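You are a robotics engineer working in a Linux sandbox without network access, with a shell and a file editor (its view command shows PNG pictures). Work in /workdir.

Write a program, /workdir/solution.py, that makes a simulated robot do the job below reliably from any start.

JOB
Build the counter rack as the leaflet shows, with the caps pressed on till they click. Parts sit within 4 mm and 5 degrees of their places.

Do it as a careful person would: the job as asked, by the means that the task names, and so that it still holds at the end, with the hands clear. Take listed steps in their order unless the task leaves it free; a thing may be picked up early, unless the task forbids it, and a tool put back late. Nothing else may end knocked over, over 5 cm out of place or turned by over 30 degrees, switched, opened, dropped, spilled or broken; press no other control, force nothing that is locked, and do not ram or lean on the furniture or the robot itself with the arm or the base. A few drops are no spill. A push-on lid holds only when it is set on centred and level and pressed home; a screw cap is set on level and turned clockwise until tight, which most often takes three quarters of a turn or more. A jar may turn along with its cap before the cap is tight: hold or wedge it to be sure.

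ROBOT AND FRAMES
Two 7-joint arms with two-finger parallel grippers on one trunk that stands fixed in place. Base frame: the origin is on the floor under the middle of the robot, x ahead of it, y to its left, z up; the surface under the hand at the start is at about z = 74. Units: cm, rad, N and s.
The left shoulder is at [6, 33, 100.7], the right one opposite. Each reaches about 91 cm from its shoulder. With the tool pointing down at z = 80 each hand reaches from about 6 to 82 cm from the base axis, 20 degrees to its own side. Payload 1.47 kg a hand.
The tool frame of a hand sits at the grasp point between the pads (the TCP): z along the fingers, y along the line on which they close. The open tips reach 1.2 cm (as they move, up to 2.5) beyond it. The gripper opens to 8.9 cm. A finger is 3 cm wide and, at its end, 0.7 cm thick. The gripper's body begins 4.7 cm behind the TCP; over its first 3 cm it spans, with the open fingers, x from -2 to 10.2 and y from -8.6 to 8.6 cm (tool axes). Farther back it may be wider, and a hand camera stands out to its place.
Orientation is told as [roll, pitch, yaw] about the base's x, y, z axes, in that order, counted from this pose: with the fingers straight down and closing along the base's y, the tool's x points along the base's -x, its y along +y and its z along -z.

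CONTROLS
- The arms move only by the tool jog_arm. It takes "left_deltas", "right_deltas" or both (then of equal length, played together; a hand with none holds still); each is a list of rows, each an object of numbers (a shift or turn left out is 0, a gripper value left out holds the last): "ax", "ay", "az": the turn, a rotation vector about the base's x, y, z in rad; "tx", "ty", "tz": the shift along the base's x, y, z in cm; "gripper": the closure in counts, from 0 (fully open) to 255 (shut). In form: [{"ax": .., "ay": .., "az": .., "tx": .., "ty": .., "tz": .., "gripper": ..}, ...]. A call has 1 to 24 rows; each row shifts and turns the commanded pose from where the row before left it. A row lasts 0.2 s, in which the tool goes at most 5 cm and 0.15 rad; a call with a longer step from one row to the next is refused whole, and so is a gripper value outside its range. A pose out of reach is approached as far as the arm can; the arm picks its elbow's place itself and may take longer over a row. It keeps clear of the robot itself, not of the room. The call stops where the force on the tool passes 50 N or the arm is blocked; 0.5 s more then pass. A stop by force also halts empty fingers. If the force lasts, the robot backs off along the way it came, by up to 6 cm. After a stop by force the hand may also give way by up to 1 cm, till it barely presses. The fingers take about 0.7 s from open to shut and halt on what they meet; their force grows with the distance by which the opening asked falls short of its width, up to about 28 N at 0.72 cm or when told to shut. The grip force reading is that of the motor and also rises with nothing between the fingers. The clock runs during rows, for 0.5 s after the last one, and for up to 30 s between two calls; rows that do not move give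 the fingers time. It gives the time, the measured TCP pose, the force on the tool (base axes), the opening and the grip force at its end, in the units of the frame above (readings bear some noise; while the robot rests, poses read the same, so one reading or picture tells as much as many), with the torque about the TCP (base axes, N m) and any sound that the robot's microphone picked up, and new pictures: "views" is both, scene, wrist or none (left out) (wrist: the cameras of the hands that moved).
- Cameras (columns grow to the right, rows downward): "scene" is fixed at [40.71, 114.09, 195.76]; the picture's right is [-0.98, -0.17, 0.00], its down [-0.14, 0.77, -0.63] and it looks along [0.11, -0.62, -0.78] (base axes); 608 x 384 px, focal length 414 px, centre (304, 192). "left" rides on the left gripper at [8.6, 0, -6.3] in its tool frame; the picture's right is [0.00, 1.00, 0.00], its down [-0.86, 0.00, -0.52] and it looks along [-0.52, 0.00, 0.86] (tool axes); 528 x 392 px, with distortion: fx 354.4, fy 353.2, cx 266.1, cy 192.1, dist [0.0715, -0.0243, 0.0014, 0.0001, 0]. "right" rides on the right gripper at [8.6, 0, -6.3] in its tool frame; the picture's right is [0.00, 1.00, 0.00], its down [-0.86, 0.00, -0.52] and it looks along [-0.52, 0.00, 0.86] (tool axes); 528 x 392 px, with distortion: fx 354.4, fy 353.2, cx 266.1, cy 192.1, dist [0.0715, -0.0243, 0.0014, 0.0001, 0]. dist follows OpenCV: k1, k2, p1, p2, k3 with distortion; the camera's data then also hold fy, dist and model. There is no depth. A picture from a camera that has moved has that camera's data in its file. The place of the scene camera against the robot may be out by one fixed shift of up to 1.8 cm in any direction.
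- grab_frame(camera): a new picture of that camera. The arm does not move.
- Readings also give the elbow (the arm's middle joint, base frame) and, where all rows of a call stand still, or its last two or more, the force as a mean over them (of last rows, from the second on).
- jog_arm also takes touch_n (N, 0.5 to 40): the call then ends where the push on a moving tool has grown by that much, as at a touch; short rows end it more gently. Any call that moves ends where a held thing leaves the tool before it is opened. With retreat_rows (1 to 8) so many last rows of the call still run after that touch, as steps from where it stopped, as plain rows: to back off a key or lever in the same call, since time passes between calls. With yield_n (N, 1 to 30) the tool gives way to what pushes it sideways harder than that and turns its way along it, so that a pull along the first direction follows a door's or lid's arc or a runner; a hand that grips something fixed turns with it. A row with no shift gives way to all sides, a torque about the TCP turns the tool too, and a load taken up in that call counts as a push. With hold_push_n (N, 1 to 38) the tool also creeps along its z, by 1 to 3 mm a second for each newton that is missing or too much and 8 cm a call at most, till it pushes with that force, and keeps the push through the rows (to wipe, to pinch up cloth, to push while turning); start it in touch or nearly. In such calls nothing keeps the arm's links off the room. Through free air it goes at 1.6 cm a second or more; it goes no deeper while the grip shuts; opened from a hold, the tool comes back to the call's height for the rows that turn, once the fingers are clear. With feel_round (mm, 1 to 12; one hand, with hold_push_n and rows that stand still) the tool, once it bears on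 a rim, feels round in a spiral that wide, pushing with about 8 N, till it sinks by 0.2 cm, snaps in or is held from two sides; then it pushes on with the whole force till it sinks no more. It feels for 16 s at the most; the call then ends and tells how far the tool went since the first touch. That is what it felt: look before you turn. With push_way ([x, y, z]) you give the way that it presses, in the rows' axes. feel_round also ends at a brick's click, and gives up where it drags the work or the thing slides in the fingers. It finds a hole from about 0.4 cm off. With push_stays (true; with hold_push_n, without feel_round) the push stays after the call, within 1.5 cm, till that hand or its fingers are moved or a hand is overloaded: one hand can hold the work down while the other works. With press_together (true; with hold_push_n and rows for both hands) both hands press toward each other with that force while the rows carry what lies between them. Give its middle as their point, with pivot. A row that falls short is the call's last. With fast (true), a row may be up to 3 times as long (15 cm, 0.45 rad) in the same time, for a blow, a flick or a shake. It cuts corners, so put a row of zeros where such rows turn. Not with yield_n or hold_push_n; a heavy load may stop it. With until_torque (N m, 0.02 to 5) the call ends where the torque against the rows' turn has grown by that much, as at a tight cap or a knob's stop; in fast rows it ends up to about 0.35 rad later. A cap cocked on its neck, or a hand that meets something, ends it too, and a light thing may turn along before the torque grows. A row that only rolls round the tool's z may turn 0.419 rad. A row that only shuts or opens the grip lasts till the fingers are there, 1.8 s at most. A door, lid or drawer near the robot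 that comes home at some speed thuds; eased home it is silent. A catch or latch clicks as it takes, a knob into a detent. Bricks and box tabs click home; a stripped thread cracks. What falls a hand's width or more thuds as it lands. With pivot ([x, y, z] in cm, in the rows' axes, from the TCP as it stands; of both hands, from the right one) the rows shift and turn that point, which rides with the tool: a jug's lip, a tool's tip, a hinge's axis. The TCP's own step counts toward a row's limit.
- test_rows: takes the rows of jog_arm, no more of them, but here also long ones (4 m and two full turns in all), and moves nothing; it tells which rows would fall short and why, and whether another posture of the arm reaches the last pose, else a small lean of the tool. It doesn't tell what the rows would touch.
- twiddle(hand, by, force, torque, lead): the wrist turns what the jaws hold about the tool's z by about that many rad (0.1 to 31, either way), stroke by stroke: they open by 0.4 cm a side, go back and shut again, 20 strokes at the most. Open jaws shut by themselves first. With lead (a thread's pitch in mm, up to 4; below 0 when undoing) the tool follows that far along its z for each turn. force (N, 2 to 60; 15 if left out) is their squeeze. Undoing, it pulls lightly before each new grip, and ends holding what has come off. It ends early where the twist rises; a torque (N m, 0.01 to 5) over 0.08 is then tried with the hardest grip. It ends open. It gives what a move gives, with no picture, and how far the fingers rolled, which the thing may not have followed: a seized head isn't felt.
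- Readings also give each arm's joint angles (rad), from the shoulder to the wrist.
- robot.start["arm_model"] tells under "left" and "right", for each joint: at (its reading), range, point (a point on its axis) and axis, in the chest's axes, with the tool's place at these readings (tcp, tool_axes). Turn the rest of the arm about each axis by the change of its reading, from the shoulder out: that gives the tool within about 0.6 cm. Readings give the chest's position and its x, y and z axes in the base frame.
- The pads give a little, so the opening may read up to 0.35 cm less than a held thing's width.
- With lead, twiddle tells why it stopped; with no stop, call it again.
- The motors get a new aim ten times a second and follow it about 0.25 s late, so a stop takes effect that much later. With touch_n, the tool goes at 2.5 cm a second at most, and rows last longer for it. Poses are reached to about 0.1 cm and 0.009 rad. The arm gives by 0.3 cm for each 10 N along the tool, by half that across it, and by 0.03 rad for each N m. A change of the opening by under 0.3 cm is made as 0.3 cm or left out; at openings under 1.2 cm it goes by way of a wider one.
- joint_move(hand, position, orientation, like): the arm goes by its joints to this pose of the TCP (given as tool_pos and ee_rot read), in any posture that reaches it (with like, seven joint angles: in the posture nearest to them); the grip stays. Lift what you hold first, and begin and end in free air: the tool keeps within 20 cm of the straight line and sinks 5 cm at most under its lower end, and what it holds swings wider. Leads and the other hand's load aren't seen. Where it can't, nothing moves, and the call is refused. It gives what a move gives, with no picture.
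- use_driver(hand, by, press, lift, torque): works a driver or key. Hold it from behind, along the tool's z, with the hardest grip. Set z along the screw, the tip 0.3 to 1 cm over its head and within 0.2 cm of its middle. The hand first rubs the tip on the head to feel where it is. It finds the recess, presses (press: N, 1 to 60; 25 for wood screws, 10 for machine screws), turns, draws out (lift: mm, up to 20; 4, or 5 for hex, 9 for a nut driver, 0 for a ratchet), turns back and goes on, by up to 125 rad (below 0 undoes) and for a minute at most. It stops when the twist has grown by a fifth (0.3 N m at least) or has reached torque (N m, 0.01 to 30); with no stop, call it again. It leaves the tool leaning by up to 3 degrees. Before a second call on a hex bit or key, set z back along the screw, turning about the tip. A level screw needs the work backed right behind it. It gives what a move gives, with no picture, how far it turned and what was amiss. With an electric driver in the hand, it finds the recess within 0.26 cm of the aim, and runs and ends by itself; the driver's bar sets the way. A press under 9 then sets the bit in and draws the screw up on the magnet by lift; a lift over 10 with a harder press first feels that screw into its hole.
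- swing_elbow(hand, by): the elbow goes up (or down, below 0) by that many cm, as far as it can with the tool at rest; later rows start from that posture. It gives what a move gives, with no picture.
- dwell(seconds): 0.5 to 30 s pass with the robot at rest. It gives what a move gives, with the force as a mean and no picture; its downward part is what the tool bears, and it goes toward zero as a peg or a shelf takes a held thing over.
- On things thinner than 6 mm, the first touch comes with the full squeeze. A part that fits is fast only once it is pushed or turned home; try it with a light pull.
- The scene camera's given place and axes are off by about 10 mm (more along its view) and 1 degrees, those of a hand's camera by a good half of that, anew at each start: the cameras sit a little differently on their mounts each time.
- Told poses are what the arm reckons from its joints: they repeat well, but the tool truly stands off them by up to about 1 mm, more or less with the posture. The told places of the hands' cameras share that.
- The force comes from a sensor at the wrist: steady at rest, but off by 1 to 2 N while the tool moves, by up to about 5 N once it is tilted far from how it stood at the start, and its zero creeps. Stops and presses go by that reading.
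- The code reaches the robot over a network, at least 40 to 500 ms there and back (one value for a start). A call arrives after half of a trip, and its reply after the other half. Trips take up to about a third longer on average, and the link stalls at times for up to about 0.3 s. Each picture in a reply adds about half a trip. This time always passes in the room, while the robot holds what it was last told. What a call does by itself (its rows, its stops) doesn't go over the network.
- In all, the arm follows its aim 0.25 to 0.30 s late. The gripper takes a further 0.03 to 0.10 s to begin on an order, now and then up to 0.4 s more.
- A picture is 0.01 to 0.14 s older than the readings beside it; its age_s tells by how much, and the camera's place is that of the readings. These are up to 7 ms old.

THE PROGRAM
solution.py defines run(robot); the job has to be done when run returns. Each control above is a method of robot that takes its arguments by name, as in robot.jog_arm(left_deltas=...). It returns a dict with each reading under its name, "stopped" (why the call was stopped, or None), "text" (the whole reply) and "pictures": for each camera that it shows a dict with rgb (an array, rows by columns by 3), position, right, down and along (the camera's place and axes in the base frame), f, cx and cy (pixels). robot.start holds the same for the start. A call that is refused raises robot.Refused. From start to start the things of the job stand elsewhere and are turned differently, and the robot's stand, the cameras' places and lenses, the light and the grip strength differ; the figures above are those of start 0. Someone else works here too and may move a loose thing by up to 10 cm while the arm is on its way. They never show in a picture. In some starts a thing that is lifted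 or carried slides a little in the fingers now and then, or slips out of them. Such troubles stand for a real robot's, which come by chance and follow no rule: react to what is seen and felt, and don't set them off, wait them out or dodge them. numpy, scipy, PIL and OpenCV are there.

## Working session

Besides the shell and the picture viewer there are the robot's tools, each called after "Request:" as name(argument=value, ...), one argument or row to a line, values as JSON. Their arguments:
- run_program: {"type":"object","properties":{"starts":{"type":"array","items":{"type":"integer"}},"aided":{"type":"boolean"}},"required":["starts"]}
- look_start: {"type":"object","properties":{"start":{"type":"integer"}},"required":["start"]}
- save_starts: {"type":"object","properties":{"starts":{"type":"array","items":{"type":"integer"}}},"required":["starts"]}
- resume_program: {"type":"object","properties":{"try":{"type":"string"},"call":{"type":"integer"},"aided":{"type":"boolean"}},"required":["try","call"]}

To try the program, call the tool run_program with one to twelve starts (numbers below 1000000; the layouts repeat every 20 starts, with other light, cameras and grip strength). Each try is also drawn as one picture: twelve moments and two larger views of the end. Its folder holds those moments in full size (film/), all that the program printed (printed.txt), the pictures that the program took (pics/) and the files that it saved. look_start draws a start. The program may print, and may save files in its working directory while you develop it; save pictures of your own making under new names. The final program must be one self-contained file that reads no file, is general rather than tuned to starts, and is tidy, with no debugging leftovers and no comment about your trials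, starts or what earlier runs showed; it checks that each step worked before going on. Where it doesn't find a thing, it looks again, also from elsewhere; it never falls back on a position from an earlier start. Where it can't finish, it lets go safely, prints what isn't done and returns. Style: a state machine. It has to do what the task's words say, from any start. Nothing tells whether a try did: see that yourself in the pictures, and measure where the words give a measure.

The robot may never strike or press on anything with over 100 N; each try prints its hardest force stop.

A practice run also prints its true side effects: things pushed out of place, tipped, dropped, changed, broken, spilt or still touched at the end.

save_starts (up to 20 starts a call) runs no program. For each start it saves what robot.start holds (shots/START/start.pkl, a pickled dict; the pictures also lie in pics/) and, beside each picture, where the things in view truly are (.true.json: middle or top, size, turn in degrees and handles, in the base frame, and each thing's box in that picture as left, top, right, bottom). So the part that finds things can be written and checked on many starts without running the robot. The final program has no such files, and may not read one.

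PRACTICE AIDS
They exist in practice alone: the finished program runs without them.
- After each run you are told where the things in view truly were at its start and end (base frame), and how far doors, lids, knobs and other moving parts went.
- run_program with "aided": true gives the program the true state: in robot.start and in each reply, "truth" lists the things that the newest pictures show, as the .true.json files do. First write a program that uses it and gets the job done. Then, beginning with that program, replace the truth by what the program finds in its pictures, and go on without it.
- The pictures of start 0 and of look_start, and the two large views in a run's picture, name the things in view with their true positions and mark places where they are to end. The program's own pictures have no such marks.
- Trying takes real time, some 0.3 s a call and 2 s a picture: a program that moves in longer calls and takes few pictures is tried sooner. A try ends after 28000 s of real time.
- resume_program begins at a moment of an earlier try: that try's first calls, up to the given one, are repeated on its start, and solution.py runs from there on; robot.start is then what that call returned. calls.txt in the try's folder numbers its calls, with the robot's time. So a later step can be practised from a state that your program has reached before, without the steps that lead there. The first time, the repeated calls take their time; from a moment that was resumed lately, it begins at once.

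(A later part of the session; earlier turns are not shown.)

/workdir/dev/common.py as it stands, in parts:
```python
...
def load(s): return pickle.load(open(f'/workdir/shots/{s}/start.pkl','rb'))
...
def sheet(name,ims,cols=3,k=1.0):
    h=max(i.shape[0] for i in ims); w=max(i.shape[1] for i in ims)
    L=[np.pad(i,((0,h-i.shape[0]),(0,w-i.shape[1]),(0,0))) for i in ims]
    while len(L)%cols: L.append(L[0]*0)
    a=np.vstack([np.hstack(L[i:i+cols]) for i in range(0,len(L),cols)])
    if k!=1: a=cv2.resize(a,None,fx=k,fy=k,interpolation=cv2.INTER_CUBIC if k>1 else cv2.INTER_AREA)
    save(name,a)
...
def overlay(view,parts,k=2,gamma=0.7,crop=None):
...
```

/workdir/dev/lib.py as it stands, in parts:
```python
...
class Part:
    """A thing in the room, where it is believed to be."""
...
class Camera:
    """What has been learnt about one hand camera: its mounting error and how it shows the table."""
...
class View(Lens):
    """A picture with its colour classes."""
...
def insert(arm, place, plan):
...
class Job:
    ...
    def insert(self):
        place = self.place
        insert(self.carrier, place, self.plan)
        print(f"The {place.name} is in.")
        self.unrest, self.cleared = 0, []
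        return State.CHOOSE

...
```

Request:
run_program(
  starts=[9,0,12,2],
  aided=true,
)

```text
start 9: the program ran to its end; ended at 950 s after 645 calls; force stops 0; side effects: beam is still touched; picture: runs/008_start9/film.png
truly, at the start (base frame, cm): rack upright middle [90.6, 49.9, 84.7], turned 93.0 degrees; rack beam middle [61.7, -9.6, 75.1], turned -1.0 degrees; rack upright middle [42.3, 58.9, 84.7], turned 124.0 degrees; rack beam middle [63.1, -14.9, 75.1], turned -1.0 degrees; rack upright middle [61.4, 64.5, 84.7], turned -10.0 degrees; rack beam middle [64.0, -19.5, 75.1], turned 0.0 degrees; rack upright middle [58.9, 35.5, 84.7], turned 106.0 degrees; rack beam middle [62.0, -23.5, 75.1], turned -2.0 degrees; rack deck middle [79.8, 38.4, 75.4], turned 6.0 degrees; rack deck middle [61.7, -40.2, 75.4], turned 52.0 degrees; upright cap middle [52.6, 13.3, 74.9], turned 173.0 degrees; upright cap middle [52.5, 1.4, 74.9], turned -122.0 degrees; upright cap middle [44.8, 25.3, 74.9], turned 52.0 degrees; upright cap middle [43.0, -13.4, 74.9], turned 122.0 degrees; rack plinth middle [66.0, 10.0, 75.9], turned -90.0 degrees
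truly, at the end (base frame, cm): rack upright middle [59.5, -2.8, 85.9], turned 90.0 degrees; rack beam middle [61.7, -9.6, 75.1], turned -1.0 degrees; rack upright middle [59.5, 22.8, 85.9], turned -90.0 degrees; rack beam middle [72.5, 10.0, 81.3], turned -90.0 degrees; rack upright middle [72.5, 22.8, 85.9], turned -90.0 degrees; rack beam middle [55.0, 6.4, 100.5], turned 73.0 degrees; rack upright middle [72.5, -2.8, 85.9], turned 89.0 degrees; rack beam middle [62.0, -23.5, 75.1], turned -2.0 degrees; rack deck middle [79.8, 38.4, 75.4], turned 6.0 degrees; rack deck middle [61.7, -40.2, 75.4], turned 52.0 degrees; upright cap middle [52.6, 13.3, 74.9], turned 173.0 degrees; upright cap middle [52.5, 1.4, 74.9], turned -122.0 degrees; upright cap middle [44.8, 25.3, 74.9], turned 52.0 degrees; upright cap middle [43.0, -13.4, 74.9], turned 122.0 degrees; rack plinth middle [66.0, 10.0, 75.9], turned -90.0 degrees
The far left upright is in.
INSERT: the far right upright does not go in
The far right upright is in.
INSERT: the near left upright does not go in
INSERT: the near left upright does not go in
INSERT: the near left upright does not go in
The near left upright is in.
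INSERT: joint_move was refused: it found no way there; nothing moved
INSERT: joint_move was refused: it found no way there; nothing moved
INSERT: joint_move was refused: it found no way there; nothing moved
The near right upright is in.
INSERT: the lower far beam does not go in
INSERT: the lower far beam does not go in
The lower far beam is in.
INSERT: the right hand touched something
INSERT: the lower near beam does not go in
INSERT: the lower near beam does not go in
SET_DOWN: there is no spot to set the beam down
SET_DOWN: there is no spot to set the beam down
SET_DOWN: there is no spot to set the beam down
SET_DOWN: there is no spot to set the beam down
SET_DOWN: there is no spot to set the beam down
SET_DOWN: there is no spot to set the beam down
SET_DOWN: there is no spot to set the beam down
SET_DOWN: there is no spot to set the beam down
SET_DOWN: there is no spot to set the beam down
SET_DOWN: there is no spot to set the beam down
SET_DOWN: there is no spot to set the beam down
SET_DOWN: there is no spot to set the beam down
SET_DOWN: there is no spot to set the beam down
SET_DOWN: there is no spot to set the beam down
SET_DOWN: there is no spot to set the beam down
SET_DOWN: there is no spot to set the beam down
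SET_DOWN: there is no spot to set the beam down
SET_DOWN: there is no spot to set the beam down
SET_DOWN: there is no spot to set the beam down
Not done: lower near beam, lower deck, upper far beam, upper near beam, upper deck, cap of the far left upright, cap of the far right upright, cap of the near left upright, cap of the near right upright

start 0: the program ran to its end; ended at 574 s after 319 calls; force stops 0; side effects: beam is still touched; picture: runs/008_start0/film.png
truly, at the start (base frame, cm): rack upright middle [61.4, 42.8, 84.7], turned 154.0 degrees; rack beam middle [66.7, -15.3, 75.1], turned -3.0 degrees; rack upright middle [41.8, 12.4, 84.7], turned -64.0 degrees; rack beam middle [67.8, -20.8, 75.1], turned 1.0 degrees; rack upright middle [63.7, 67.8, 75.7], turned 78.0 degrees; rack beam middle [69.0, -24.5, 75.1], turned 0.0 degrees; rack upright middle [90.3, 8.5, 84.7], turned -64.0 degrees; rack beam middle [67.7, -28.7, 75.1], turned -174.0 degrees; rack deck middle [69.8, 32.2, 75.4], turned 1.0 degrees; rack deck middle [54.2, -42.1, 75.4], turned -16.0 degrees; upright cap middle [54.7, 0.6, 74.9], turned 67.0 degrees; upright cap middle [44.5, 19.4, 74.9], turned -55.0 degrees; upright cap middle [49.5, -16.8, 74.9], turned 4.0 degrees; upright cap middle [56.7, 14.5, 74.9], turned -92.0 degrees; rack plinth middle [71.0, 5.0, 75.9], turned -90.0 degrees
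truly, at the end (base frame, cm): rack upright middle [77.5, -7.8, 85.9], turned 90.0 degrees; rack beam middle [66.7, -15.3, 75.1], turned -3.0 degrees; rack upright middle [77.5, 17.8, 85.9], turned -90.0 degrees; rack beam middle [67.8, -20.8, 75.1], turned 1.0 degrees; rack upright middle [64.5, -7.8, 85.9], turned 90.0 degrees; rack beam middle [69.0, -24.5, 75.1], turned 0.0 degrees; rack upright middle [64.5, 17.8, 85.9], turned -90.0 degrees; rack beam middle [47.8, 0.8, 90.6], turned -146.0 degrees; rack deck middle [69.8, 32.2, 75.4], turned 1.0 degrees; rack deck middle [54.2, -42.1, 75.4], turned -16.0 degrees; upright cap middle [54.7, 0.6, 74.9], turned 67.0 degrees; upright cap middle [44.5, 19.4, 74.9], turned -55.0 degrees; upright cap middle [56.7, 14.5, 74.9], turned -92.0 degrees; rack plinth middle [71.0, 5.0, 75.9], turned -90.0 degrees
SURVEY: not every part has been found
The far left upright is in.
INSERT: the upright slipped out of the fingers
SURVEY: not every part has been found
The far right upright is in.
The near left upright is in.
HAND_OVER: joint_move was refused: it found no way there; nothing moved
The near right upright is in.
INSERT: joint_move was refused: it found no way there; nothing moved
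INSERT: joint_move was refused: it found no way there; nothing moved
INSERT: joint_move was refused: it found no way there; nothing moved
SET_DOWN: there is no spot to set the beam down
SET_DOWN: there is no spot to set the beam down
SET_DOWN: there is no spot to set the beam down
SET_DOWN: there is no spot to set the beam down
SET_DOWN: there is no spot to set the beam down
SET_DOWN: there is no spot to set the beam down
SET_DOWN: there is no spot to set the beam down
SET_DOWN: there is no spot to set the beam down
SET_DOWN: there is no spot to set the beam down
SET_DOWN: there is no spot to set the beam down
SET_DOWN: there is no spot to set the beam down
SET_DOWN: there is no spot to set the beam down
SET_DOWN: there is no spot to set the beam down
SET_DOWN: there is no spot to set the beam down
SET_DOWN: there is no spot to set the beam down
SET_DOWN: there is no spot to set the beam down
SET_DOWN: there is no spot to set the beam down
SET_DOWN: there is no spot to set the beam down
SET_DOWN: there is no spot to set the beam down
SET_DOWN: there is no spot to set the beam down
SET_DOWN: there is no spot to set the beam down
SET_DOWN: there is no spot to set the beam down
SET_DOWN: there is no spot to set the beam down
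SET_DOWN: there is no spot to set the beam down
Not done: lower far beam, lower near beam, lower deck, upper far beam, upper near beam, upper deck, cap of the far left upright, cap of the far right upright, cap of the near left upright, cap of the near right upright

start 12: the program ran to its end; ended at 1704 s after 976 calls; force stops 0; side effects: beam is still touched; picture: runs/008_start12/film.png
truly, at the start (base frame, cm): rack upright middle [54.0, 57.9, 84.7], turned -50.0 degrees; rack beam middle [70.0, -11.0, 75.1], turned -4.0 degrees; rack upright middle [88.4, 24.9, 84.7], turned 136.0 degrees; rack beam middle [69.0, -15.0, 75.1], turned 0.0 degrees; rack upright middle [46.9, 34.2, 84.7], turned -107.0 degrees; rack beam middle [67.8, -18.8, 75.1], turned -3.0 degrees; rack upright middle [74.7, 62.2, 84.7], turned 92.0 degrees; rack beam middle [71.0, -24.4, 75.1], turned 2.0 degrees; rack deck middle [70.7, 36.8, 75.4], turned 1.0 degrees; rack deck middle [65.6, -43.5, 75.4], turned 153.0 degrees; upright cap middle [55.9, 24.0, 74.9], turned -134.0 degrees; upright cap middle [45.3, 13.6, 74.9], turned 39.0 degrees; upright cap middle [50.1, 3.4, 74.9], turned -83.0 degrees; upright cap middle [54.1, 11.7, 74.9], turned 58.0 degrees; upright holder middle [70.5, 53.0, 75.5], turned -90.0 degrees
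truly, at the end (base frame, cm): rack upright middle [77.5, 22.8, 85.9], turned -90.0 degrees; rack beam middle [77.5, 10.0, 81.3], turned -90.0 degrees; rack beam middle [69.0, -14.9, 79.5], turned 0.0 degrees; rack upright middle [77.5, -2.6, 86.0], turned 90.0 degrees; rack beam middle [67.8, -18.8, 75.1], turned -3.0 degrees; rack upright middle [64.5, 22.8, 85.9], turned -90.0 degrees; rack beam middle [43.3, 50.6, 74.7], turned -46.0 degrees; rack deck middle [70.7, 36.8, 75.4], turned 1.0 degrees; rack deck middle [65.6, -43.5, 75.4], turned 153.0 degrees; upright cap middle [55.9, 24.0, 74.9], turned -134.0 degrees; upright cap middle [45.3, 13.6, 74.9], turned 39.0 degrees; upright cap middle [50.1, 3.4, 74.9], turned -83.0 degrees; upright cap middle [54.1, 11.7, 74.9], turned 58.0 degrees; counter rack leaflet middle [97.0, -15.4, 87.3], turned -89.0 degrees; rack plinth middle [71.0, 10.0, 75.9], turned -90.0 degrees
The far left upright is in.
INSERT: the far right upright does not go in
INSERT: the far right upright does not go in
INSERT: the far right upright does not go in
SET_DOWN: joint_move was refused: it found no way there; nothing moved
The far right upright is in.
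INSERT: joint_move was refused: it found no way there; nothing moved
INSERT: joint_move was refused: it found no way there; nothing moved
INSERT: joint_move was refused: it found no way there; nothing moved
The near left upright is in.
INSERT: the near right upright does not go in
INSERT: the near right upright does not go in
INSERT: the near right upright does not go in
The near right upright is in.
INSERT: the lower far beam does not go in
HAND_OVER: the beam was not between the fingers
SURVEY: not every part has been found
INSERT: the lower far beam does not go in
The lower far beam is in.
PICK: the beam has been shifted
PICK: the beam has been shifted
SURVEY: not every part has been found
PICK: the beam was not between the fingers
SURVEY: not every part has been found
SURVEY: not every part has been found
PICK: the beam has been shifted
SURVEY: not every part has been found
PICK: the beam has been shifted
PICK: the beam was not between the fingers
PICK: the beam has been shifted
PICK: the beam has been shifted
PICK: the beam has been shifted
SURVEY: not every part has been found
SURVEY: not every part has been found
INSERT: joint_move was refused: it found no way there; nothing moved
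INSERT: joint_move was refused: it found no way there; nothing moved
Not done: lower near beam, lower deck, upper far beam, upper near beam, upper deck, cap of the far left upright, cap of the far right upright, cap of the near left upright, cap of the near right upright

start 2: the program ran to its end; ended at 1245 s after 690 calls; force stops 0; side effects: beam is still touched; picture: runs/008_start2/film.png
truly, at the start (base frame, cm): rack upright middle [82.3, 33.4, 84.7], turned -22.0 degrees; rack beam middle [66.3, -19.9, 75.1], turned 6.0 degrees; rack upright middle [47.9, 32.3, 84.7], turned -95.0 degrees; rack beam middle [36.1, -11.9, 75.1], turned -85.0 degrees; rack upright middle [79.5, 40.5, 84.7], turned 111.0 degrees; rack beam middle [65.1, -25.4, 75.1], turned -1.0 degrees; rack upright middle [58.0, 35.4, 77.8], turned 164.0 degrees; rack beam middle [55.5, -30.6, 75.1], turned -3.0 degrees; rack deck middle [64.9, 31.3, 75.4], turned -6.0 degrees; rack deck middle [45.7, -48.3, 75.4], turned 44.0 degrees; upright cap middle [42.3, 46.9, 74.9], turned 127.0 degrees; upright cap middle [51.9, 4.3, 74.9], turned -161.0 degrees; upright cap middle [49.2, 14.0, 74.9], turned 159.0 degrees; upright cap middle [85.4, 9.3, 74.9], turned -180.0 degrees; rack plinth middle [66.0, 5.0, 75.9], turned -90.0 degrees
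truly, at the end (base frame, cm): rack upright middle [59.5, 17.8, 85.9], turned -90.0 degrees; rack beam middle [52.7, 14.2, 102.4], turned -97.0 degrees; rack upright middle [72.5, -7.6, 86.0], turned 90.0 degrees; rack upright middle [59.5, -7.8, 85.9], turned 90.0 degrees; rack beam middle [65.1, -25.4, 75.1], turned -1.0 degrees; rack upright middle [72.5, 17.8, 85.9], turned -90.0 degrees; rack beam middle [59.5, 5.0, 81.3], turned -90.0 degrees; rack deck middle [66.1, 5.0, 83.0], turned 90.0 degrees; rack deck middle [45.7, -48.3, 75.4], turned 44.0 degrees; upright cap middle [42.3, 46.9, 74.9], turned 127.0 degrees; upright cap middle [51.9, 4.3, 74.9], turned -161.0 degrees; upright cap middle [48.9, -15.9, 74.9], turned 135.0 degrees; rack plinth middle [66.0, 5.0, 75.9], turned -90.0 degrees
The far left upright is in.
The far right upright is in.
The near left upright is in.
INSERT: the near right upright does not go in
INSERT: the near right upright does not go in
The near right upright is in.
The lower far beam is in.
INSERT: the lower near beam does not go in
INSERT: the lower near beam does not go in
INSERT: the right hand touched something
INSERT: the right hand touched something
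HAND_OVER: joint_move was refused: it found no way there; nothing moved
The lower near beam is in.
The lower deck is in.
INSERT: the upper far beam does not go in
INSERT: the upper far beam does not go in
HAND_OVER: the right hand touched something
SET_DOWN: there is no spot to set the beam down
SET_DOWN: there is no spot to set the beam down
SET_DOWN: there is no spot to set the beam down
SET_DOWN: there is no spot to set the beam down
SET_DOWN: there is no spot to set the beam down
SET_DOWN: there is no spot to set the beam down
SET_DOWN: there is no spot to set the beam down
SET_DOWN: there is no spot to set the beam down
SET_DOWN: there is no spot to set the beam down
SET_DOWN: there is no spot to set the beam down
SET_DOWN: there is no spot to set the beam down
SET_DOWN: there is no spot to set the beam down
SET_DOWN: there is no spot to set the beam down
SET_DOWN: there is no spot to set the beam down
SET_DOWN: there is no spot to set the beam down
SET_DOWN: there is no spot to set the beam down
SET_DOWN: there is no spot to set the beam down
SET_DOWN: there is no spot to set the beam down
SET_DOWN: there is no spot to set the beam down
SET_DOWN: there is no spot to set the beam down
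SET_DOWN: there is no spot to set the beam down
Not done: upper far beam, upper near beam, upper deck, cap of the far left upright, cap of the far right upright, cap of the near left upright, cap of the near right upright
```

```bash
cd /workdir; sed -n '/PICK/,$p' runs/008_start9/log.txt | cut -c1-230 | head -95
```

```text
[27 40s] PICK
[27 40s]   pick left upright [60.72 64.75 84.75] cost 2.9 at [ 0.   -0.71 12.21] z [ 0.    0.71 -0.71] y [-1. -0. -0.] 2.0
[28 64s]     joint_move left 0   -> [59.52 58.49 91.87] F [ 0.9 -0.3 -1.1] op 1.56  
[29 65s]     jog_arm left 1 [0 0 0 0 0 0] 94 -> [59.5  58.51 91.87] F [ 0.7  0.4 -1.4] op 5.58  left joints allow a turn about the tool's z of: [1.745, -5.76]
[30 65s]     look left
[30 65s]   loose upright d [-0.08 -0.31  0.  ] [ 0.  -0.  -0.9] sup 0.59 n 105 err [-0.07 -0.21  0.05] tilt 0.0/0
[31 67s]     jog_arm left 3 [ 0.29  1.91 -2.27  0.01 -0.   -0.02]  -> [59.81 60.37 89.57] F [ 0.7  0.1 -1.1] op 5.58  left joints allow a turn about the tool's z of: [1.745, -5.76]
[32 70s]     jog_arm left 5 [ 0.69  3.37 -3.36 -0.01  0.    0.  ]  -> [60.55 63.76 86.24] F [ 1.   0.3 -0.9] op 5.58  left joints allow a turn about the tool's z of: [1.745, -5.76]
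[33 71s]     jog_arm left 1 [0 0 0 0 0 0] 255 -> [60.44 63.8  86.18] F [ 0.7  0.5 -1.4] op 2.01  left joints allow a turn about the tool's z of: [1.745, -5.76]
[34 74s]     jog_arm left 3 [0.  0.  4.5 0.  0.  0. ]  -> [60.47 63.77 90.72] F [ 0.9  0.  -2.9] op 2.01  left joints allow a turn about the tool's z of: [1.571, -5.76]
[35 74s]     look left
[35 74s]   load d [ 0.09 -0.04 -0.66] [-0.   -0.4  -0.65] sup 0.60 n 63 err [-0.08 -0.13  0.01] tilt 0.5/1
[35 74s] ROUTE
[35 74s] INSERT
[35 74s]   insert left far left upright cost 0.7 drop 0.0
[36 76s]     joint_move left 0   -> [ 78.69  29.93 103.01] F [ 2.6  0.1 -3.2] op 2.01  
[37 78s]     joint_move left 0   -> [71.83 23.34 97.06] F [ 2.4 -0.4 -2.2] op 2.01  
[38 79s]     jog_arm right 1 [0 0 0 0 0 0] 212 -> [ 38.1  -42.49 123.25] F [-0.1 -0.2 -0.7] op 1.43  right joints allow a turn about the tool's z of: [0.524, -6.283]
[39 82s]     joint_move right 0   -> [ 66.59 -20.72 105.16] F [ 0.7 -0.3 -0.6] op 1.43  
[40 84s]     joint_move right 0   -> [69.14  8.37 92.55] F [3.  0.4 0.1] op 1.43  
[41 85s]     jog_arm left 1 [ 0.   -0.03  0.01 -0.    0.    0.  ]  -> [71.84 23.4  97.06] F [ 2.7 -0.6 -2. ] op 2.01  left joints allow a turn about the tool's z of: [0.873, -6.283]
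[42 88s]     jog_arm left 6 [ 0.    0.01 -5.39 -0.    0.    0.  ]  -> [71.87 23.35 91.69] F [ 2.2 -0.6 -1.9] op 2.01  left joints allow a turn about the tool's z of: [1.222, -6.283]
[43 88s]     look left
[44 88s]     look right
[44 88s]   load d [-0.68 -0.02 -0.05] [ 0.25  3.09 -0.55] sup 0.68 n 61 err [-0.18 -0.02 -0.  ] tilt 3.4/2
[44 88s]   work: load d [-0.47 -0.04  0.02] [ 0.33  2.08 -0.5 ] goal d [-0.21 -0.03  0.  ] [0.   0.   0.17] to goal d [ 0.29  0.09 -3.64] [-0.22 -2.37  0.63] err [-0.15 -0.05  0.08] tilt 2.4/2 err [-0.16 -0.14  0.  ] tilt 0.0/0
[45 90s]     jog_arm left 2 [-0.24  0.14 -0.05 -0.   -0.04  0.01]  -> [71.63 23.52 91.62] F [ 2.9 -0.5 -2.4] op 2.01  left joints allow a turn about the tool's z of: [1.396, -6.283]
[46 90s]     look left
[47 90s]     look right
[47 90s]   load d [-0.09  0.04 -0.05] [-0.    0.45 -0.62] sup 0.67 n 61 err [-0.21 -0.05 -0.01] tilt 0.4/0
[47 90s]   work: load d [0.04 0.02 0.02] [ 0.04 -0.09 -0.26] goal d [-0.02  0.01  0.  ] [0. 0. 0.] to goal d [-0.08 -0.03 -3.6 ] [0.06 0.2  0.18] err [-0.17 -0.07  0.05] tilt 0.2/0 err [-0.17 -0.13  0.  ] tilt 0.0/0
[48 92s]     jog_arm left 1 [-0.04 -0.04 -0.    0.    0.    0.  ]  -> [71.55 23.52 91.57] F [ 2.8 -0.3 -2.4] op 2.01  left joints allow a turn about the tool's z of: [1.396, -6.283]
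[49 95s]     jog_arm left 13 [ 0.04 -0.04 -3.85  0.    0.    0.  ]  -> [71.58 23.55 88.05] F [ 2.9  0.5 -0.3] op 2.01 STOP stopped in row 13 (left hand): the force on the tool changed by as much as was asked; the commanded pose no
[50 95s]     look left
[51 95s]     look right
[51 95s]   load d [-0.07 -0.01 -0.05] [-0.03  0.19 -0.31] sup 0.65 n 61 err [-0.28 -0.04 -0.08] tilt 0.4/0
[51 95s]   work: load d [ 0.11 -0.05  0.04] [-0.1  -0.45 -0.32] goal d [0.01 0.08 0.  ] [ 0.    0.   -0.33] to goal d [-0.04  0.05 -0.07] [0.02 0.24 0.05] err [-0.21 -0.07  0.02] tilt 0.2/0 err [-0.24 -0.01  0.  ] tilt 0.0/0
[52 97s]     jog_arm left 1 [0 0 0 0 0 0] 166 -> [71.57 23.5  88.03] F [ 2.5 -0.2 -1. ] op 3.13  left joints allow a turn about the tool's z of: [3.142, -6.283]
[53 102s]     jog_arm left 9 [-5.81 -0.11  5.51  0.    0.    0.  ]  -> [65.72 23.38 93.54] F [ 2.7 -0.5 -1.2] op 3.13  left joints allow a turn about the tool's z of: [1.396, -6.283]
[54 102s]     look left
[55 102s]     look right
[55 102s]   seated d [ 0.04 -0.04  0.1 ] [ 0.02 -0.12 -0.33] misfit 0.11 err [-0.12 -0.09  0.15] tilt 0.1/0
[56 103s]     jog_arm left 1 [ 0.04  0.01 -0.    0.    0.    0.  ]  -> [65.74 23.4  93.53] F [ 2.8 -0.5 -1.1] op 3.13  left joints allow a turn about the tool's z of: [1.396, -6.283]
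[56 103s] CHOOSE
[56 103s] PICK
[56 103s]   pick left upright [59.09 34.78 84.75] cost 2.0 at [ 0.    0.71 12.21] z [-0.   -0.71 -0.71] y [1. 0. 0.] 2.0
[57 106s]     joint_move left 0   -> [59.75 23.1  95.85] F [ 2.8 -0.6 -1. ] op 3.13  
[58 107s]     joint_move left 0   -> [55.05 26.63 88.52] F [ 1.9 -0.4 -0.8] op 3.13  
[59 109s]     joint_move left 0   -> [53.02 32.97 91.9 ] F [ 2.5 -0.3 -1.3] op 3.13  
[60 110s]     jog_arm left 1 [0 0 0 0 0 0] 94 -> [53.03 32.95 91.87] F [ 2.7 -0.5 -1.4] op 5.64  left joints allow a turn about the tool's z of: [1.745, -6.283]
[61 110s]     look left
[61 110s]   loose upright d [-0.13  0.02  0.  ] [ 0.  -0.   1.7] sup 0.66 n 105 err [-0.16 -0.03  0.05] tilt 0.0/0
[62 113s]     jog_arm left 4 [ 2.03  0.58 -2.27  0.   -0.    0.03]  -> [55.05 33.55 89.59] F [ 2.7 -0.1 -1.2] op 5.64  left joints allow a turn about the tool's z of: [2.269, -6.283]
[63 116s]     jog_arm left 5 [ 3.24  1.03 -3.38 -0.    0.    0.  ]  -> [58.3  34.56 86.16] F [ 2.7 -0.5 -1.7] op 5.64  left joints allow a turn about the tool's z of: [2.443, -6.283]
[64 117s]     jog_arm left 1 [0 0 0 0 0 0] 255 -> [58.31 34.58 86.16] F [ 2.2 -0.3 -1.3] op 2.01  left joints allow a turn about the tool's z of: [2.443, -6.283]
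[65 119s]     jog_arm left 3 [0.  0.  4.5 0.  0.  0. ]  -> [58.26 34.58 90.69] F [ 2.6  0.1 -2.8] op 2.01  left joints allow a turn about the tool's z of: [1.92, -6.283]
[66 119s]     look left
[66 119s]   load d [-0.19 -0.1   0.09] [-0.1   0.61  1.04] sup 0.65 n 61 err [-0.17 -0.02  0.02] tilt 0.5/0
[66 119s] ROUTE
[66 119s] INSERT
[66 119s]   insert left far right upright cost 1.5 drop 0.0
[67 123s]     joint_move right 0   -> [ 67.98 -22.61 100.7 ] F [ 1.1 -0.3 -0.2] op 1.43  
[68 124s]     joint_move right 0   -> [ 42.15 -44.88 118.35] F [ 0.3 -0.4  0. ] op 1.43  
[69 127s]     joint_move left 0   -> [ 66.57   6.41 102.18] F [ 3.  -0.3 -2.7] op 2.01  
[70 129s]     joint_move left 0   -> [71.8  -3.48 96.29] F [ 2.2 -0.4 -2.1] op 2.01  
[71 131s]     jog_arm right 1 [0 0 0 0 0 0] 212 -> [ 42.14 -44.91 118.36] F [ 0.4 -0.2 -0.6] op 1.43  right joints allow a turn about the tool's z of: [2.094, -5.061]
[72 134s]     joint_move right 0   -> [ 70.71 -15.03  90.55] F [ 2.  -0.1  0.4] op 1.43  
[73 135s]     jog_arm left 1 [ 0.   -0.04  0.01 -0.   -0.    0.  ]  -> [71.8  -3.48 96.29] F [ 2.4 -0.6 -2.5] op 2.01  left joints allow a turn about the tool's z of: [1.047, -6.109]
[74 138s]     jog_arm left 6 [ 0.01  0.   -5.38 -0.   -0.    0.  ]  -> [71.86 -3.46 90.91] F [ 2.5 -0.1 -2.2] op 2.01  left joints allow a turn about the tool's z of: [1.222, -6.109]
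[75 138s]     look left
[76 138s]     look right
[76 138s]   load d [ 0.02 -0.    0.05] [0.03 0.01 0.35] sup 0.65 n 61 err [-0.1   0.07 -0.01] tilt 0.2/0
[76 138s]   work: load d [ 0.09 -0.02  0.05] [ 0.03 -0.31 -0.09] goal d [-0.09 -0.2   0.  ] [ 0.    0.   -0.08] to goal d [-0.23 -0.24 -3.65] [-0.2   0.31  0.06] err [-0.09  0.05  0.  ] tilt 0.4/0 err [-0.17 -0.26  0.  ] tilt 0.0/
[77 140s]     jog_arm left 1 [-0.16 -0.2  -0.05 -0.    0.01  0.  ]  -> [71.57 -3.71 90.92] F [ 2.2 -0.5 -2.5] op 2.01  left joints allow a turn about the tool's z of: [1.222, -6.109]
[78 140s]     look left
[79 140s]     look right
[79 140s]   load d [-0.1   0.06 -0.06] [-0.01  0.63  0.43] sup 0.66 n 61 err [-0.17  0.05 -0.06] tilt 0.9/1
[79 140s]   work: load d [ 0.03  0.04 -0.07] [-0.02 -0.07  0.46] goal d [-0.02 -0.05  0.  ] [ 0.    0.   -0.08] to goal d [ 0.08  0.07 -3.58] [ 0.54  0.02 -0.44] err [-0.17  0.03 -0.08] tilt 0.5/1 err [-0.18 -0.3  -0.  ] tilt 0.0/
[80 142s]     jog_arm left 1 [ 0.09 -0.04  0.02  0.01  0.   -0.01]  -> [71.71 -3.65 90.91] F [ 2.5 -0.3 -2.3] op 2.01  left joints allow a turn about the tool's z of: [1.222, -6.109]
[81 144s]     jog_arm left 13 [-0.05 -0.1  -3.87 -0.01  0.   -0.01]  -> [71.78 -3.64 89.64] F [ 2.5  1.1 -1.4] op 2.01 STOP stopped in row 7 (left hand): the force on the tool changed by as much as was asked; the commanded pose no
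[82 144s]     look left
[83 144s]     look right
[83 144s]   load d [-0.2  -0.03  0.07] [0.08 0.95 0.71] sup 0.69 n 61 err [-0.19  0.09 -0.07] tilt 1.3/1
[83 144s]   work: load d [-0.04 -0.07  0.11] [ 0.07 -0.02  0.09] goal d [0.01 0.11 0.  ] [0.   0.   0.12] to goal d [-0.08 -0.11 -2.41] [-0.86  0.01 -0.21] err [-0.2   0.05 -0.03] tilt 0.9/1 err [-0.2 -0.2 -0. ] tilt 0.0/0
[84 146s]     jog_arm left 2 [-0.07 -0.01  1.27 -0.01 -0.    0.  ]  -> [71.65 -3.77 90.95] F [ 2.4 -0.5 -2.4] op 2.01  left joints allow a turn about the tool's z of: [1.222, -6.109]
[85 146s]     look left
[86 146s]     look right
[86 146s]   load d [-0.08  0.1  -0.09] [0.06 0.78 0.36] sup 0.68 n 61 err [-0.18  0.08 -0.02] tilt 1.0/0
[86 146s]   work: load d [ 0.05  0.08 -0.11] [0.05 0.02 0.06] goal d [ 0.01 -0.07  0.  ] [ 0.    0.   -0.05] to goal d [ 0.04  0.13 -3.62] [ 0.31 -0.15 -0.19] err [-0.19  0.06 -0.04] tilt 0.3/0 err [-0.18 -0.27 -0.  ] tilt 0.0/0
[87 148s]     jog_arm left 1 [ 0.01  0.07 -0.02  0.01 -0.   -0.  ]  -> [71.63 -3.67 90.91] F [ 2.3 -0.4 -2.6] op 2.01  left joints allow a turn about the tool's z of: [1.222, -6.109]
[88 150s]     jog_arm left 13 [ 0.03 -0.03 -3.88  0.    0.01 -0.  ]  -> [71.66 -3.54 89.59] F [ 2.4  0.9 -2. ] op 2.01 STOP stopped in row 7 (left hand): the force on the tool changed by as much as was asked; the commanded pose no
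[89 150s]     look left
[90 150s]     look right
[90 150s]   load d [-0.13  0.    0.09] [0.01 0.61 0.55] sup 0.68 n 61 err [-0.18  0.11  0.01] tilt 0.4/1
[90 150s]   work: load d [-0.01 -0.04  0.14] [ 0.02  0.07 -0.08] goal d [-0.02  0.1   0.  ] [0.   0.   0.03] to goal d [-0.12 -0.11 -2.4 ] [-0.43  0.48 -0.31] err [-0.16  0.07  0.06] tilt 0.6/1 err [-0.2  -0.17 -0.  ] tilt 0.0/0
```

```bash
cd /workdir && cat >> dev/common.py <<'EOF'
class Rec:
    """a recorded look: .view, .parts, .arms, .truth"""
    def __init__(s,run,n,cams=None):
        import lib as L, glob
        d=pickle.load(open(glob.glob(f'/workdir/runs/{run}/rec/{n}.pkl')[0],'rb')); s.d=d; s.h=d['h']
        SH={x.name:x for x in (L.PLINTH,L.UPRIGHT,L.BEAM,L.DECK,L.CAP,L.HOLDER,L.LEAFLET)}
        cam=(cams or {}).get(s.h) or L.Camera()
        if not cams or s.h not in cams: cam.error=d['error']; cam.table_tone=d['tone']
        if cams is not None: cams[s.h]=cam
        s.view=L.View(d['pic'],cam,d['blockers']); s.truth=d['truth']; s.arms=d['arms']; s.parts=[]
        for nm,f,done in d['parts']:
            s.parts.append(L.Part(SH[nm],f)); s.parts[-1].done=done
def show(run,ns,k=1.5,cols=2,name='a',gamma=.7):
    sheet(name,[overlay(r.view,r.parts,k=k,gamma=gamma) for r in (Rec(run,n) for n in ns)],cols)
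EOF
python3 -c "
import sys; sys.path.insert(0,'dev')
from common import *
show('008_start9',[85,86,46,47])"
```

```text
(no output)
```

View /workdir/tmp/a.png

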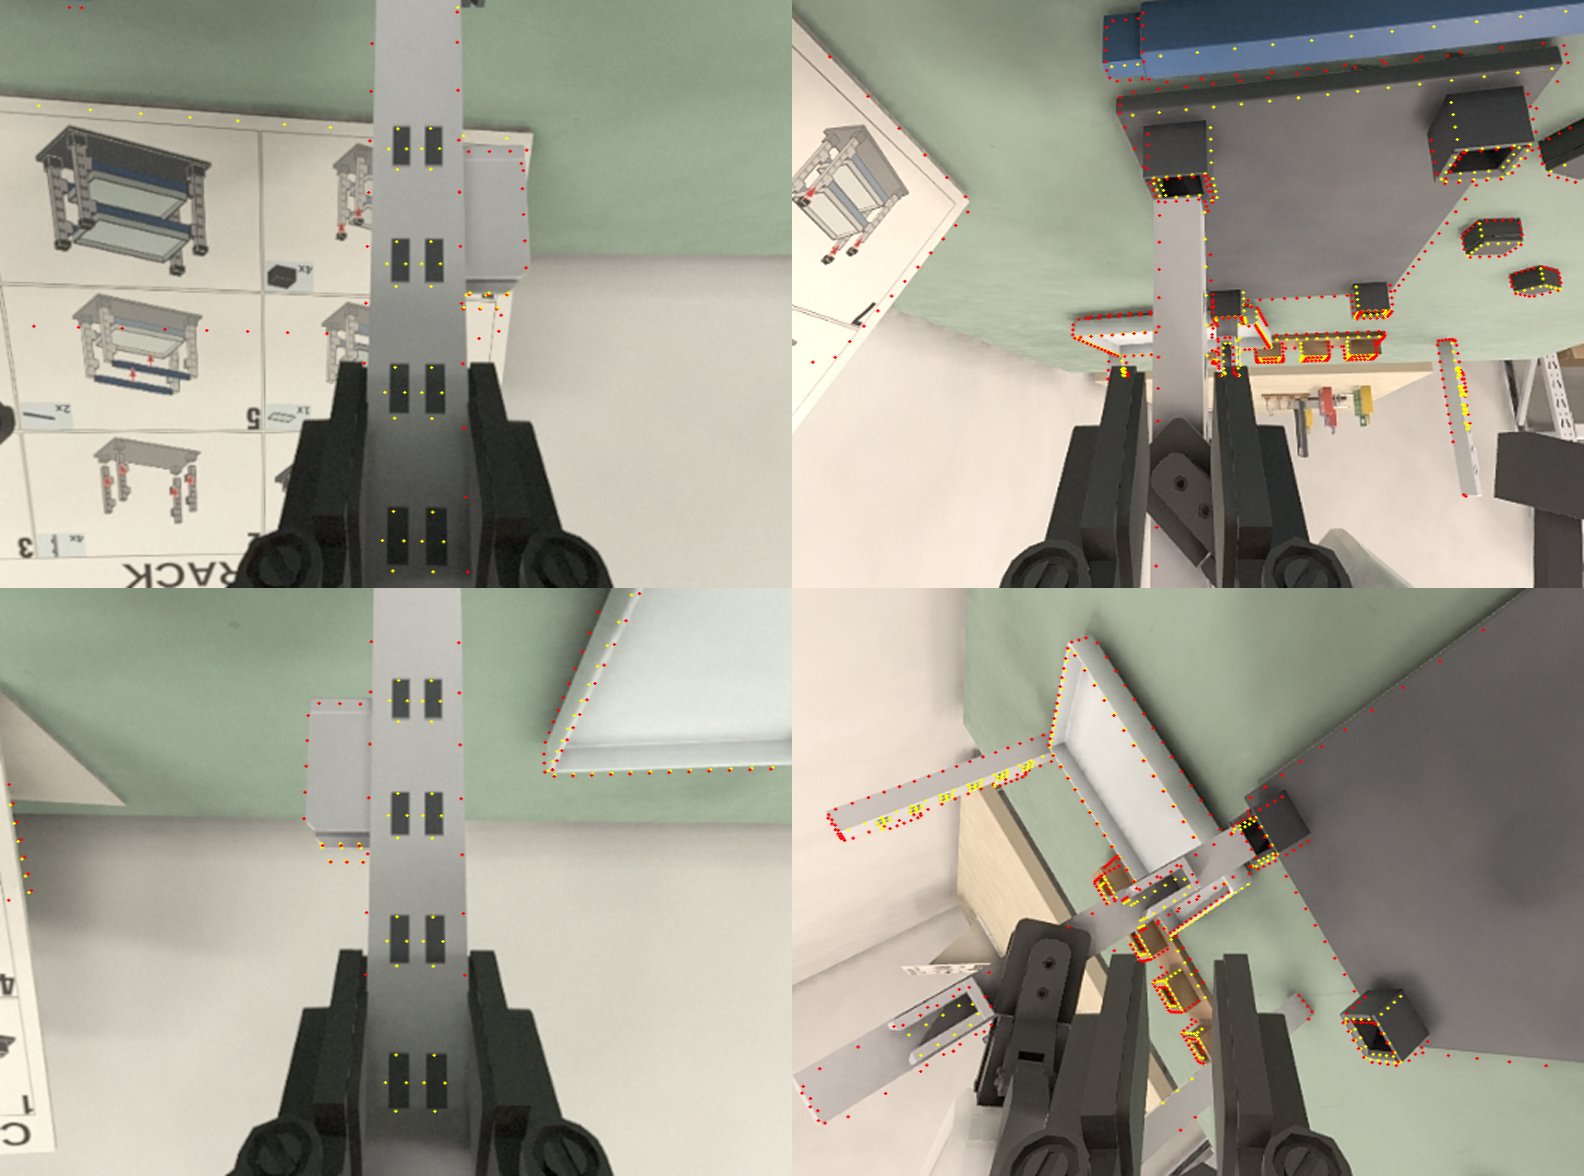

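```bash
cd /workdir && cat > dev/sl <<'EOF'
#!/bin/bash
# short log: sl RUN FROM TO [width]
awk -v a=$2 -v b=$3 '{n=substr($1,2)+0; if(n>=a&&n<=b)print}' /workdir/runs/$1/log.txt | grep -v "look \|\] ROUTE\|\] CHOOSE\|\] PICK\|\] INSERT\|\] RECOVER" | sed -e 's/ *\(left\|right\) joints allow.*//' -e 's/the force on the tool changed.*/touch/' -e 's/  */ /g' -e 's/\[ /[/g' -e 's/-0\.\([] ]\)/0\1/g' -e 's/0\.\([] ]\)/0\1/g' -e 's/ \]/]/g' | cut -c1-${4:-190}
EOF
chmod +x dev/sl; grep -n "insert .*beam\|!!" runs/008_start9/log.txt | cut -c1-110 | head -24; dev/sl 008_start9 398 470 | grep -v " load d .* sup"
```

```text
142:[101 160s] !! INSERT the far right upright does not go in (np.float64(0.685234442368795), np.float64(61.80
247:[168 253s] !! INSERT the near left upright does not go in (np.float64(0.8957068138784384), np.float64(14.0
307:[205 291s] !! INSERT the near left upright does not go in (np.float64(0.8150049576500357), np.float64(12.0
367:[242 332s] !! INSERT the near left upright does not go in (np.float64(0.8190598756662595), np.float64(14.0
446:[293 407s] !! INSERT joint_move was refused: it found no way there; nothing moved (np.float64(0.5207060667
452:[296 409s] !! INSERT joint_move was refused: it found no way there; nothing moved (np.float64(0.5207060667
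458:[299 411s] !! INSERT joint_move was refused: it found no way there; nothing moved (np.float64(0.5207060667
541:[351 492s]   insert left lower far beam cost 2.7 drop 0.0
602:[393 550s] !! INSERT the lower far beam does not go in (np.float64(0.6853883694991287), np.float64(17.5999
612:[399 564s]   insert left lower far beam cost 2.0 drop 0.0
670:[438 613s] !! INSERT the lower far beam does not go in (np.float64(0.6757833811673792), np.float64(17.5999
720:[474 679s]   insert left lower far beam cost 4.2 drop 0.8
784:[517 746s]   insert right lower near beam cost 4.6 drop 1.2
800:[530 774s] !! INSERT the right hand touched something (np.float64(0.9427055964749552), np.float64(12.0))
807:[533 784s]   insert right lower near beam cost 3.2 drop 0.4
860:[569 825s] !! INSERT the lower near beam does not go in (np.float64(0.8948182757702833), np.float64(10.0))
904:[599 880s]   insert right lower near beam cost 2.7 drop 0.0
961:[639 934s] !! INSERT the lower near beam does not go in (np.float64(0.7488300119568994), np.float64(12.0))
971:[645 950s] !! SET_DOWN there is no spot to set the beam down (np.float64(0.7488300119568994), np.float64(1
975:[645 950s] !! SET_DOWN there is no spot to set the beam down (np.float64(0.7488300119568994), np.float64(1
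979:[645 950s] !! SET_DOWN there is no spot to set the beam down (np.float64(0.7488300119568994), np.float64(1
983:[645 950s] !! SET_DOWN there is no spot to set the beam down (np.float64(0.7488300119568994), np.float64(1
987:[645 950s] !! SET_DOWN there is no spot to set the beam down (np.float64(0.7488300119568994), np.float64(1
991:[645 950s] !! SET_DOWN there is no spot to set the beam down (np.float64(0.7488300119568994), np.float64(1
[398 563s] jog_arm left 8 [-0.09 0.08 15.11 -0.12 -0.02 0.01] -> [68.91 7.74 102.93] F [-0.8 0.2 -0.1] op 1.39
[399 564s] jog_arm left 1 [-0.11 -0.09 -0.12 0 0 0] -> [68.73 7.54 102.75] F [-1. -0.1 -0.4] op 1.39
[399 564s] insert left lower far beam cost 2.0 drop 0.0
[400 565s] joint_move left 0 -> [68.91 7.81 102.99] F [-1.1 0.2 -0.3] op 1.39 
[401 567s] jog_arm right 1 [0 0 0 0 0 0] 212 -> [51.77 7.37 95.15] F [3.4 0.1 -0.8] op 1.43
[402 569s] joint_move right 0 -> [48.51 8.11 94.97] F [3. 0.3 -0.6] op 1.43 
[403 570s] jog_arm left 1 [0 0.02 0 0 0 0] -> [68.92 7.81 102.96] F [-1.2 0.1 -0.6] op 1.39
[404 577s] jog_arm left 16 [-0.01 0.02 -15.89 0 0 0] -> [68.89 7.79 87.13] F [-0.6 0.5 -0.4] op 1.39
[406 577s] work: load d [-0.02 0.01 -0.3] [-2.21 -0.25 -0.05] goal d [0.04 -0.01 -0.04] [0 0 -0.18] to goal d [4.09 -0.5 -3.4] [2.21 0.34 -6.81] err [-0.12 -0.07 -0.33] tilt 2.2/0 err [0.06 
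[407 579s] jog_arm left 1 [0.09 -0.07 0.09 0.04 0.01 -0.01] -> [69. 7.79 87.14] F [-1.1 0.1 -0.6] op 1.39
[409 579s] work: load d [-0.01 -0.06 -0.47] [-3.76 -0.48 0.22] goal d [0.01 0 -0.02] [0 0 -0.02] to goal d [3.97 -0.54 -3.08] [3.66 0.29 -6.2] err [-0.09 -0.13 -0.87] tilt 3.7/2 err [0.09 0.
[410 581s] jog_arm left 2 [0.01 -0.18 0.34 0.06 0.01 0.01] -> [69.04 7.59 87.51] F [-0.7 0.2 -0.8] op 1.39
[412 581s] work: load d [-0.03 -0.06 -0.51] [-1.42 -0.17 -0.05] goal d [0.01 -0.01 0.03] [0 0 -0.08] to goal d [4.02 -0.44 -3.07] [1.83 0.12 -6.82] err [-0.13 -0.13 -1.35] tilt 1.8/6 err [0.
[413 583s] jog_arm left 1 [0.01 -0.01 0.44 0.03 0 -0.01] -> [69.04 7.58 87.94] F [-1. 0.3 -0.9] op 1.39
[414 584s] jog_arm left 3 [2.61 -0.01 0.01 -0.01 0 0] -> [71.62 7.59 87.99] F [-0.9 0.4 -0.6] op 1.39
[415 586s] jog_arm left 1 [0.03 -0.84 -0.04 0 0 0] -> [71.62 6.77 87.9] F [-1.2 0.8 -0.6] op 1.39
[416 587s] jog_arm left 3 [1.09 0.02 0.05 0 0 -0.11] -> [72.76 6.77 88.02] F [-1.1 -0.2 -0.5] op 1.39
[417 588s] jog_arm left 1 [-0.05 0.24 -0.07 0 -0.01 0] -> [72.65 7.01 87.89] F [-1. 0.3 -0.4] op 1.39
[418 592s] jog_arm left 13 [0.06 0 -3.84 0 0 0] -> [72.77 7.01 84.62] F [-1.1 0.2 0.6] op 1.39 STOP stopped in row 13 (left hand): touch
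[420 592s] work: load d [0.06 0.06 0.72] [3.47 -0.24 0.12] goal d [0 0.05 -0.05] [0 0 0.2] to goal d [-0.15 0.02 -1.01] [-2.96 0.36 0.44] err [-0.07 -0.04 -0.56] tilt 3.0/7 err [0.06 0.1 -0.
[421 594s] jog_arm left 4 [-0.12 0 3.27 0.01 0 0] -> [72.6 7.01 87.8] F [-1.2 0 -0.5] op 1.39
[423 594s] work: load d [-0.02 -0.02 -0.07] [-1.04 0.01 -0.17] goal d [-0.04 -0.03 -0.04] [0 0 -0.13] to goal d [0.02 -0.05 -4.24] [-3.29 0.21 0.37] err [-0.07 0 -0.67] tilt 3.3/8 err [0.06 
[424 596s] jog_arm left 2 [0.04 0.1 -0.47 -0.06 0 0.01] -> [72.6 7.12 87.41] F [-1.3 0 -0.9] op 1.39
[425 600s] jog_arm left 14 [0.04 -0.01 -3.98 0 -0.01 0] -> [72.62 7.09 84.21] F [-1.6 0 0.2] op 1.39 STOP stopped in row 14 (left hand): touch
[427 600s] work: load d [-0.01 -0.02 0.18] [1.88 -0.08 0.27] goal d [0.1 0 0.02] [0 0 -0.4] to goal d [0.14 0.06 -0.6] [-1.28 0.32 -0.96] err [-0.1 -0.12 -0.49] tilt 1.3/4 err [0 0.07 -0.15]
[428 603s] jog_arm left 4 [-0.02 0.03 3.2 0.01 0.01 0] -> [72.56 7.11 87.39] F [-1.4 0.2 -0.8] op 1.39
[430 603s] work: load d [0.02 0.03 0.17] [0.74 -0.05 -0.39] goal d [-0.07 0.01 0.01] [0 0 0.2] to goal d [0.13 -0.03 -4.02] [-3.35 -0.5 0.03] err [-0.05 -0.01 -0.37] tilt 3.4/6 err [0.17 0.0
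[431 605s] jog_arm left 2 [0.11 0.1 -0.24 -0.06 -0.01 0] -> [72.7 7.28 87.19] F [-1.7 0.2 -0.6] op 1.39
[432 608s] jog_arm left 14 [-0.03 -0.07 -3.94 0 0.01 0] -> [72.64 7.2 84.43] F [-1.3 -0.7 1.6] op 1.39 STOP stopped in row 12 (left hand): touch
[434 608s] work: load d [-0.01 0.06 0] [1.35 -0.15 0.35] goal d [0.02 0 -0.03] [0 0 -0.04] to goal d [0.06 -0.05 -0.93] [-1.6 0.27 -0.47] err [-0.16 0.01 -0.59] tilt 1.6/6 err [0.09 0.02 -0.
[435 611s] jog_arm left 3 [0.06 0.08 2.76 -0.01 -0.01 0] -> [72.68 7.38 87.19] F [-1.2 0 -0.2] op 1.39
[437 611s] work: load d [0.04 -0.08 -0.49] [-2.08 -0.1 -0.25] goal d [-0.05 0.05 0] [0 0 0.35] to goal d [-0.08 -0.08 -3.18] [1. 0.57 0.13] err [-0.08 -0.11 -1.04] tilt 1.1/6 err [0.01 0.12 
[438 613s] jog_arm left 1 [-0.04 -0.13 0.37 0.02 0.01 0] -> [72.73 7.23 87.57] F [-1.2 0 -0.7] op 1.39
[438 613s] !! INSERT the lower far beam does not go in (np.float64(0.6757833811673792), np.float64(17.599999999999998))
[439 614s] jog_arm left 1 [0.03 -0.46 0.45 0.07 0 0] -> [72.77 6.83 88.] F [-0.8 0.3 -0.9] op 1.39
[440 615s] jog_arm left 2 [-1.15 -0.06 -0.1 0 -0.01 0.1] -> [71.54 6.72 87.94] F [-1. 0.2 -0.7] op 1.39
[441 616s] jog_arm left 1 [0.08 0.87 0.05 0 0 0.01] -> [71.64 7.58 87.95] F [-1.1 0.1 -0.4] op 1.39
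[442 618s] jog_arm left 2 [-2.6 0 -0.01 0.01 0 -0.01] -> [69.02 7.52 87.9] F [-1. -0.1 0] op 1.39
[443 625s] jog_arm left 8 [-0.1 0.29 15.06 -0.14 -0.01 0.01] -> [69. 7.89 102.96] F [-0.7 0.1 -0.7] op 1.39
[444 626s] jog_arm left 1 [-0.09 -0.08 0 0 0 0] -> [68.88 7.81 103.01] F [-0.6 -0.1 -0.8] op 1.39
[444 626s] HAND_OVER
[444 626s] handover from left at [-6.87 0 -1.51] z [0.5 0 0.87] y [0 1. 0]
[445 628s] joint_move right 0 -> [60.82 -0.1 105.24] F [3.3 0.1 -0.9] op 1.43 
[446 631s] joint_move right 0 -> [66.36 -41.48 111.74] F [0.8 -0.4 -1.5] op 1.43 
[447 633s] joint_move right 0 -> [49.46 -56.75 114.9] F [0.9 0.6 -0.9] op 1.43 
[448 636s] joint_move left 0 -> [48.04 -2.68 121.77] F [-1.3 0.7 -1.] op 1.39 
[449 638s] joint_move left 0 -> [45.17 2.94 90.51] F [-1. 0.4 -1.2] op 1.39 
[450 640s] jog_arm right 1 [0 0 0 0 0 0] 157 -> [49.36 -56.9 114.83] F [0.9 0.4 -0.7] op 3.43
[451 642s] joint_move right 0 -> [75.38 -44.39 123.33] F [2.5 -0.3 -1.7] op 3.43 
[452 644s] joint_move right 0 -> [68.69 -17.61 116.46] F [3.8 0.2 -0.8] op 3.43 
[453 646s] joint_move right 0 -> [43.7 -7.25 105.08] F [4. 0.8 -0.4] op 3.43 
[456 649s] jog_arm right 5 [-0.49 4.28 -1.48 -0.09 -0.02 -0.02] -> [43.26 -2.89 103.58] F [3.3 0.6 -0.5] op 3.43
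[457 652s] jog_arm right 5 [0.07 3.57 -3.08 0 0 0] -> [43.33 0.61 100.48] F [3.8 0.6 -0.3] op 3.43
[458 653s] jog_arm right 1 [0 0 0 0 0 0] 255 -> [43.32 0.64 100.48] F [4.4 0.7 -0.4] op 1.39
[459 655s] jog_arm left 1 [0 0 0 0 0 0] 158 -> [45.18 2.9 90.54] F [-1. 0.7 -0.6] op 3.33
[460 659s] jog_arm left 4 [-1.86 7.35 2.56 0 0 0] -> [43.32 10.25 93.03] F [-1.1 0 -0.2] op 3.33
[461 659s] HAND_OVER
[461 659s] handover from right at [3.13 0 1.51] z [0.5 0 -0.87] y [0 -1. 0]
[462 661s] joint_move right 0 -> [52.98 8.43 110.01] F [3.9 1.1 -1.7] op 1.39 
[463 662s] jog_arm left 1 [0 0 0 0 0 0] 157 -> [43.33 10.23 93.04] F [-1. 0.3 -0.3] op 3.33
[464 664s] joint_move left 0 -> [49. 17.07 105.85] F [-2.4 0.5 0.1] op 3.33 
[465 665s] joint_move left 0 -> [54.89 21.48 100.72] F [-1.8 0.8 0.5] op 3.33 
[466 666s] joint_move left 0 -> [58.78 16.79 104.13] F [-2.5 0.7 0.6] op 3.33 
[469 669s] jog_arm left 4 [-0.02 -2.94 -1.93 -0.01 0 0] -> [58.77 13.84 102.3] F [-2.3 0.3 0.2] op 3.33
[470 672s] jog_arm left 5 [-0.41 -4.34 -2. 0 0.01 0.01] -> [58.29 9.53 100.34] F [-2.7 0.7 0.6] op 3.33
```

```bash
cd /workdir && python3 -c "
import sys; sys.path.insert(0,'dev')
from common import *
show('008_start9',[405,406,411,412])"
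```

```text
(no output)
```

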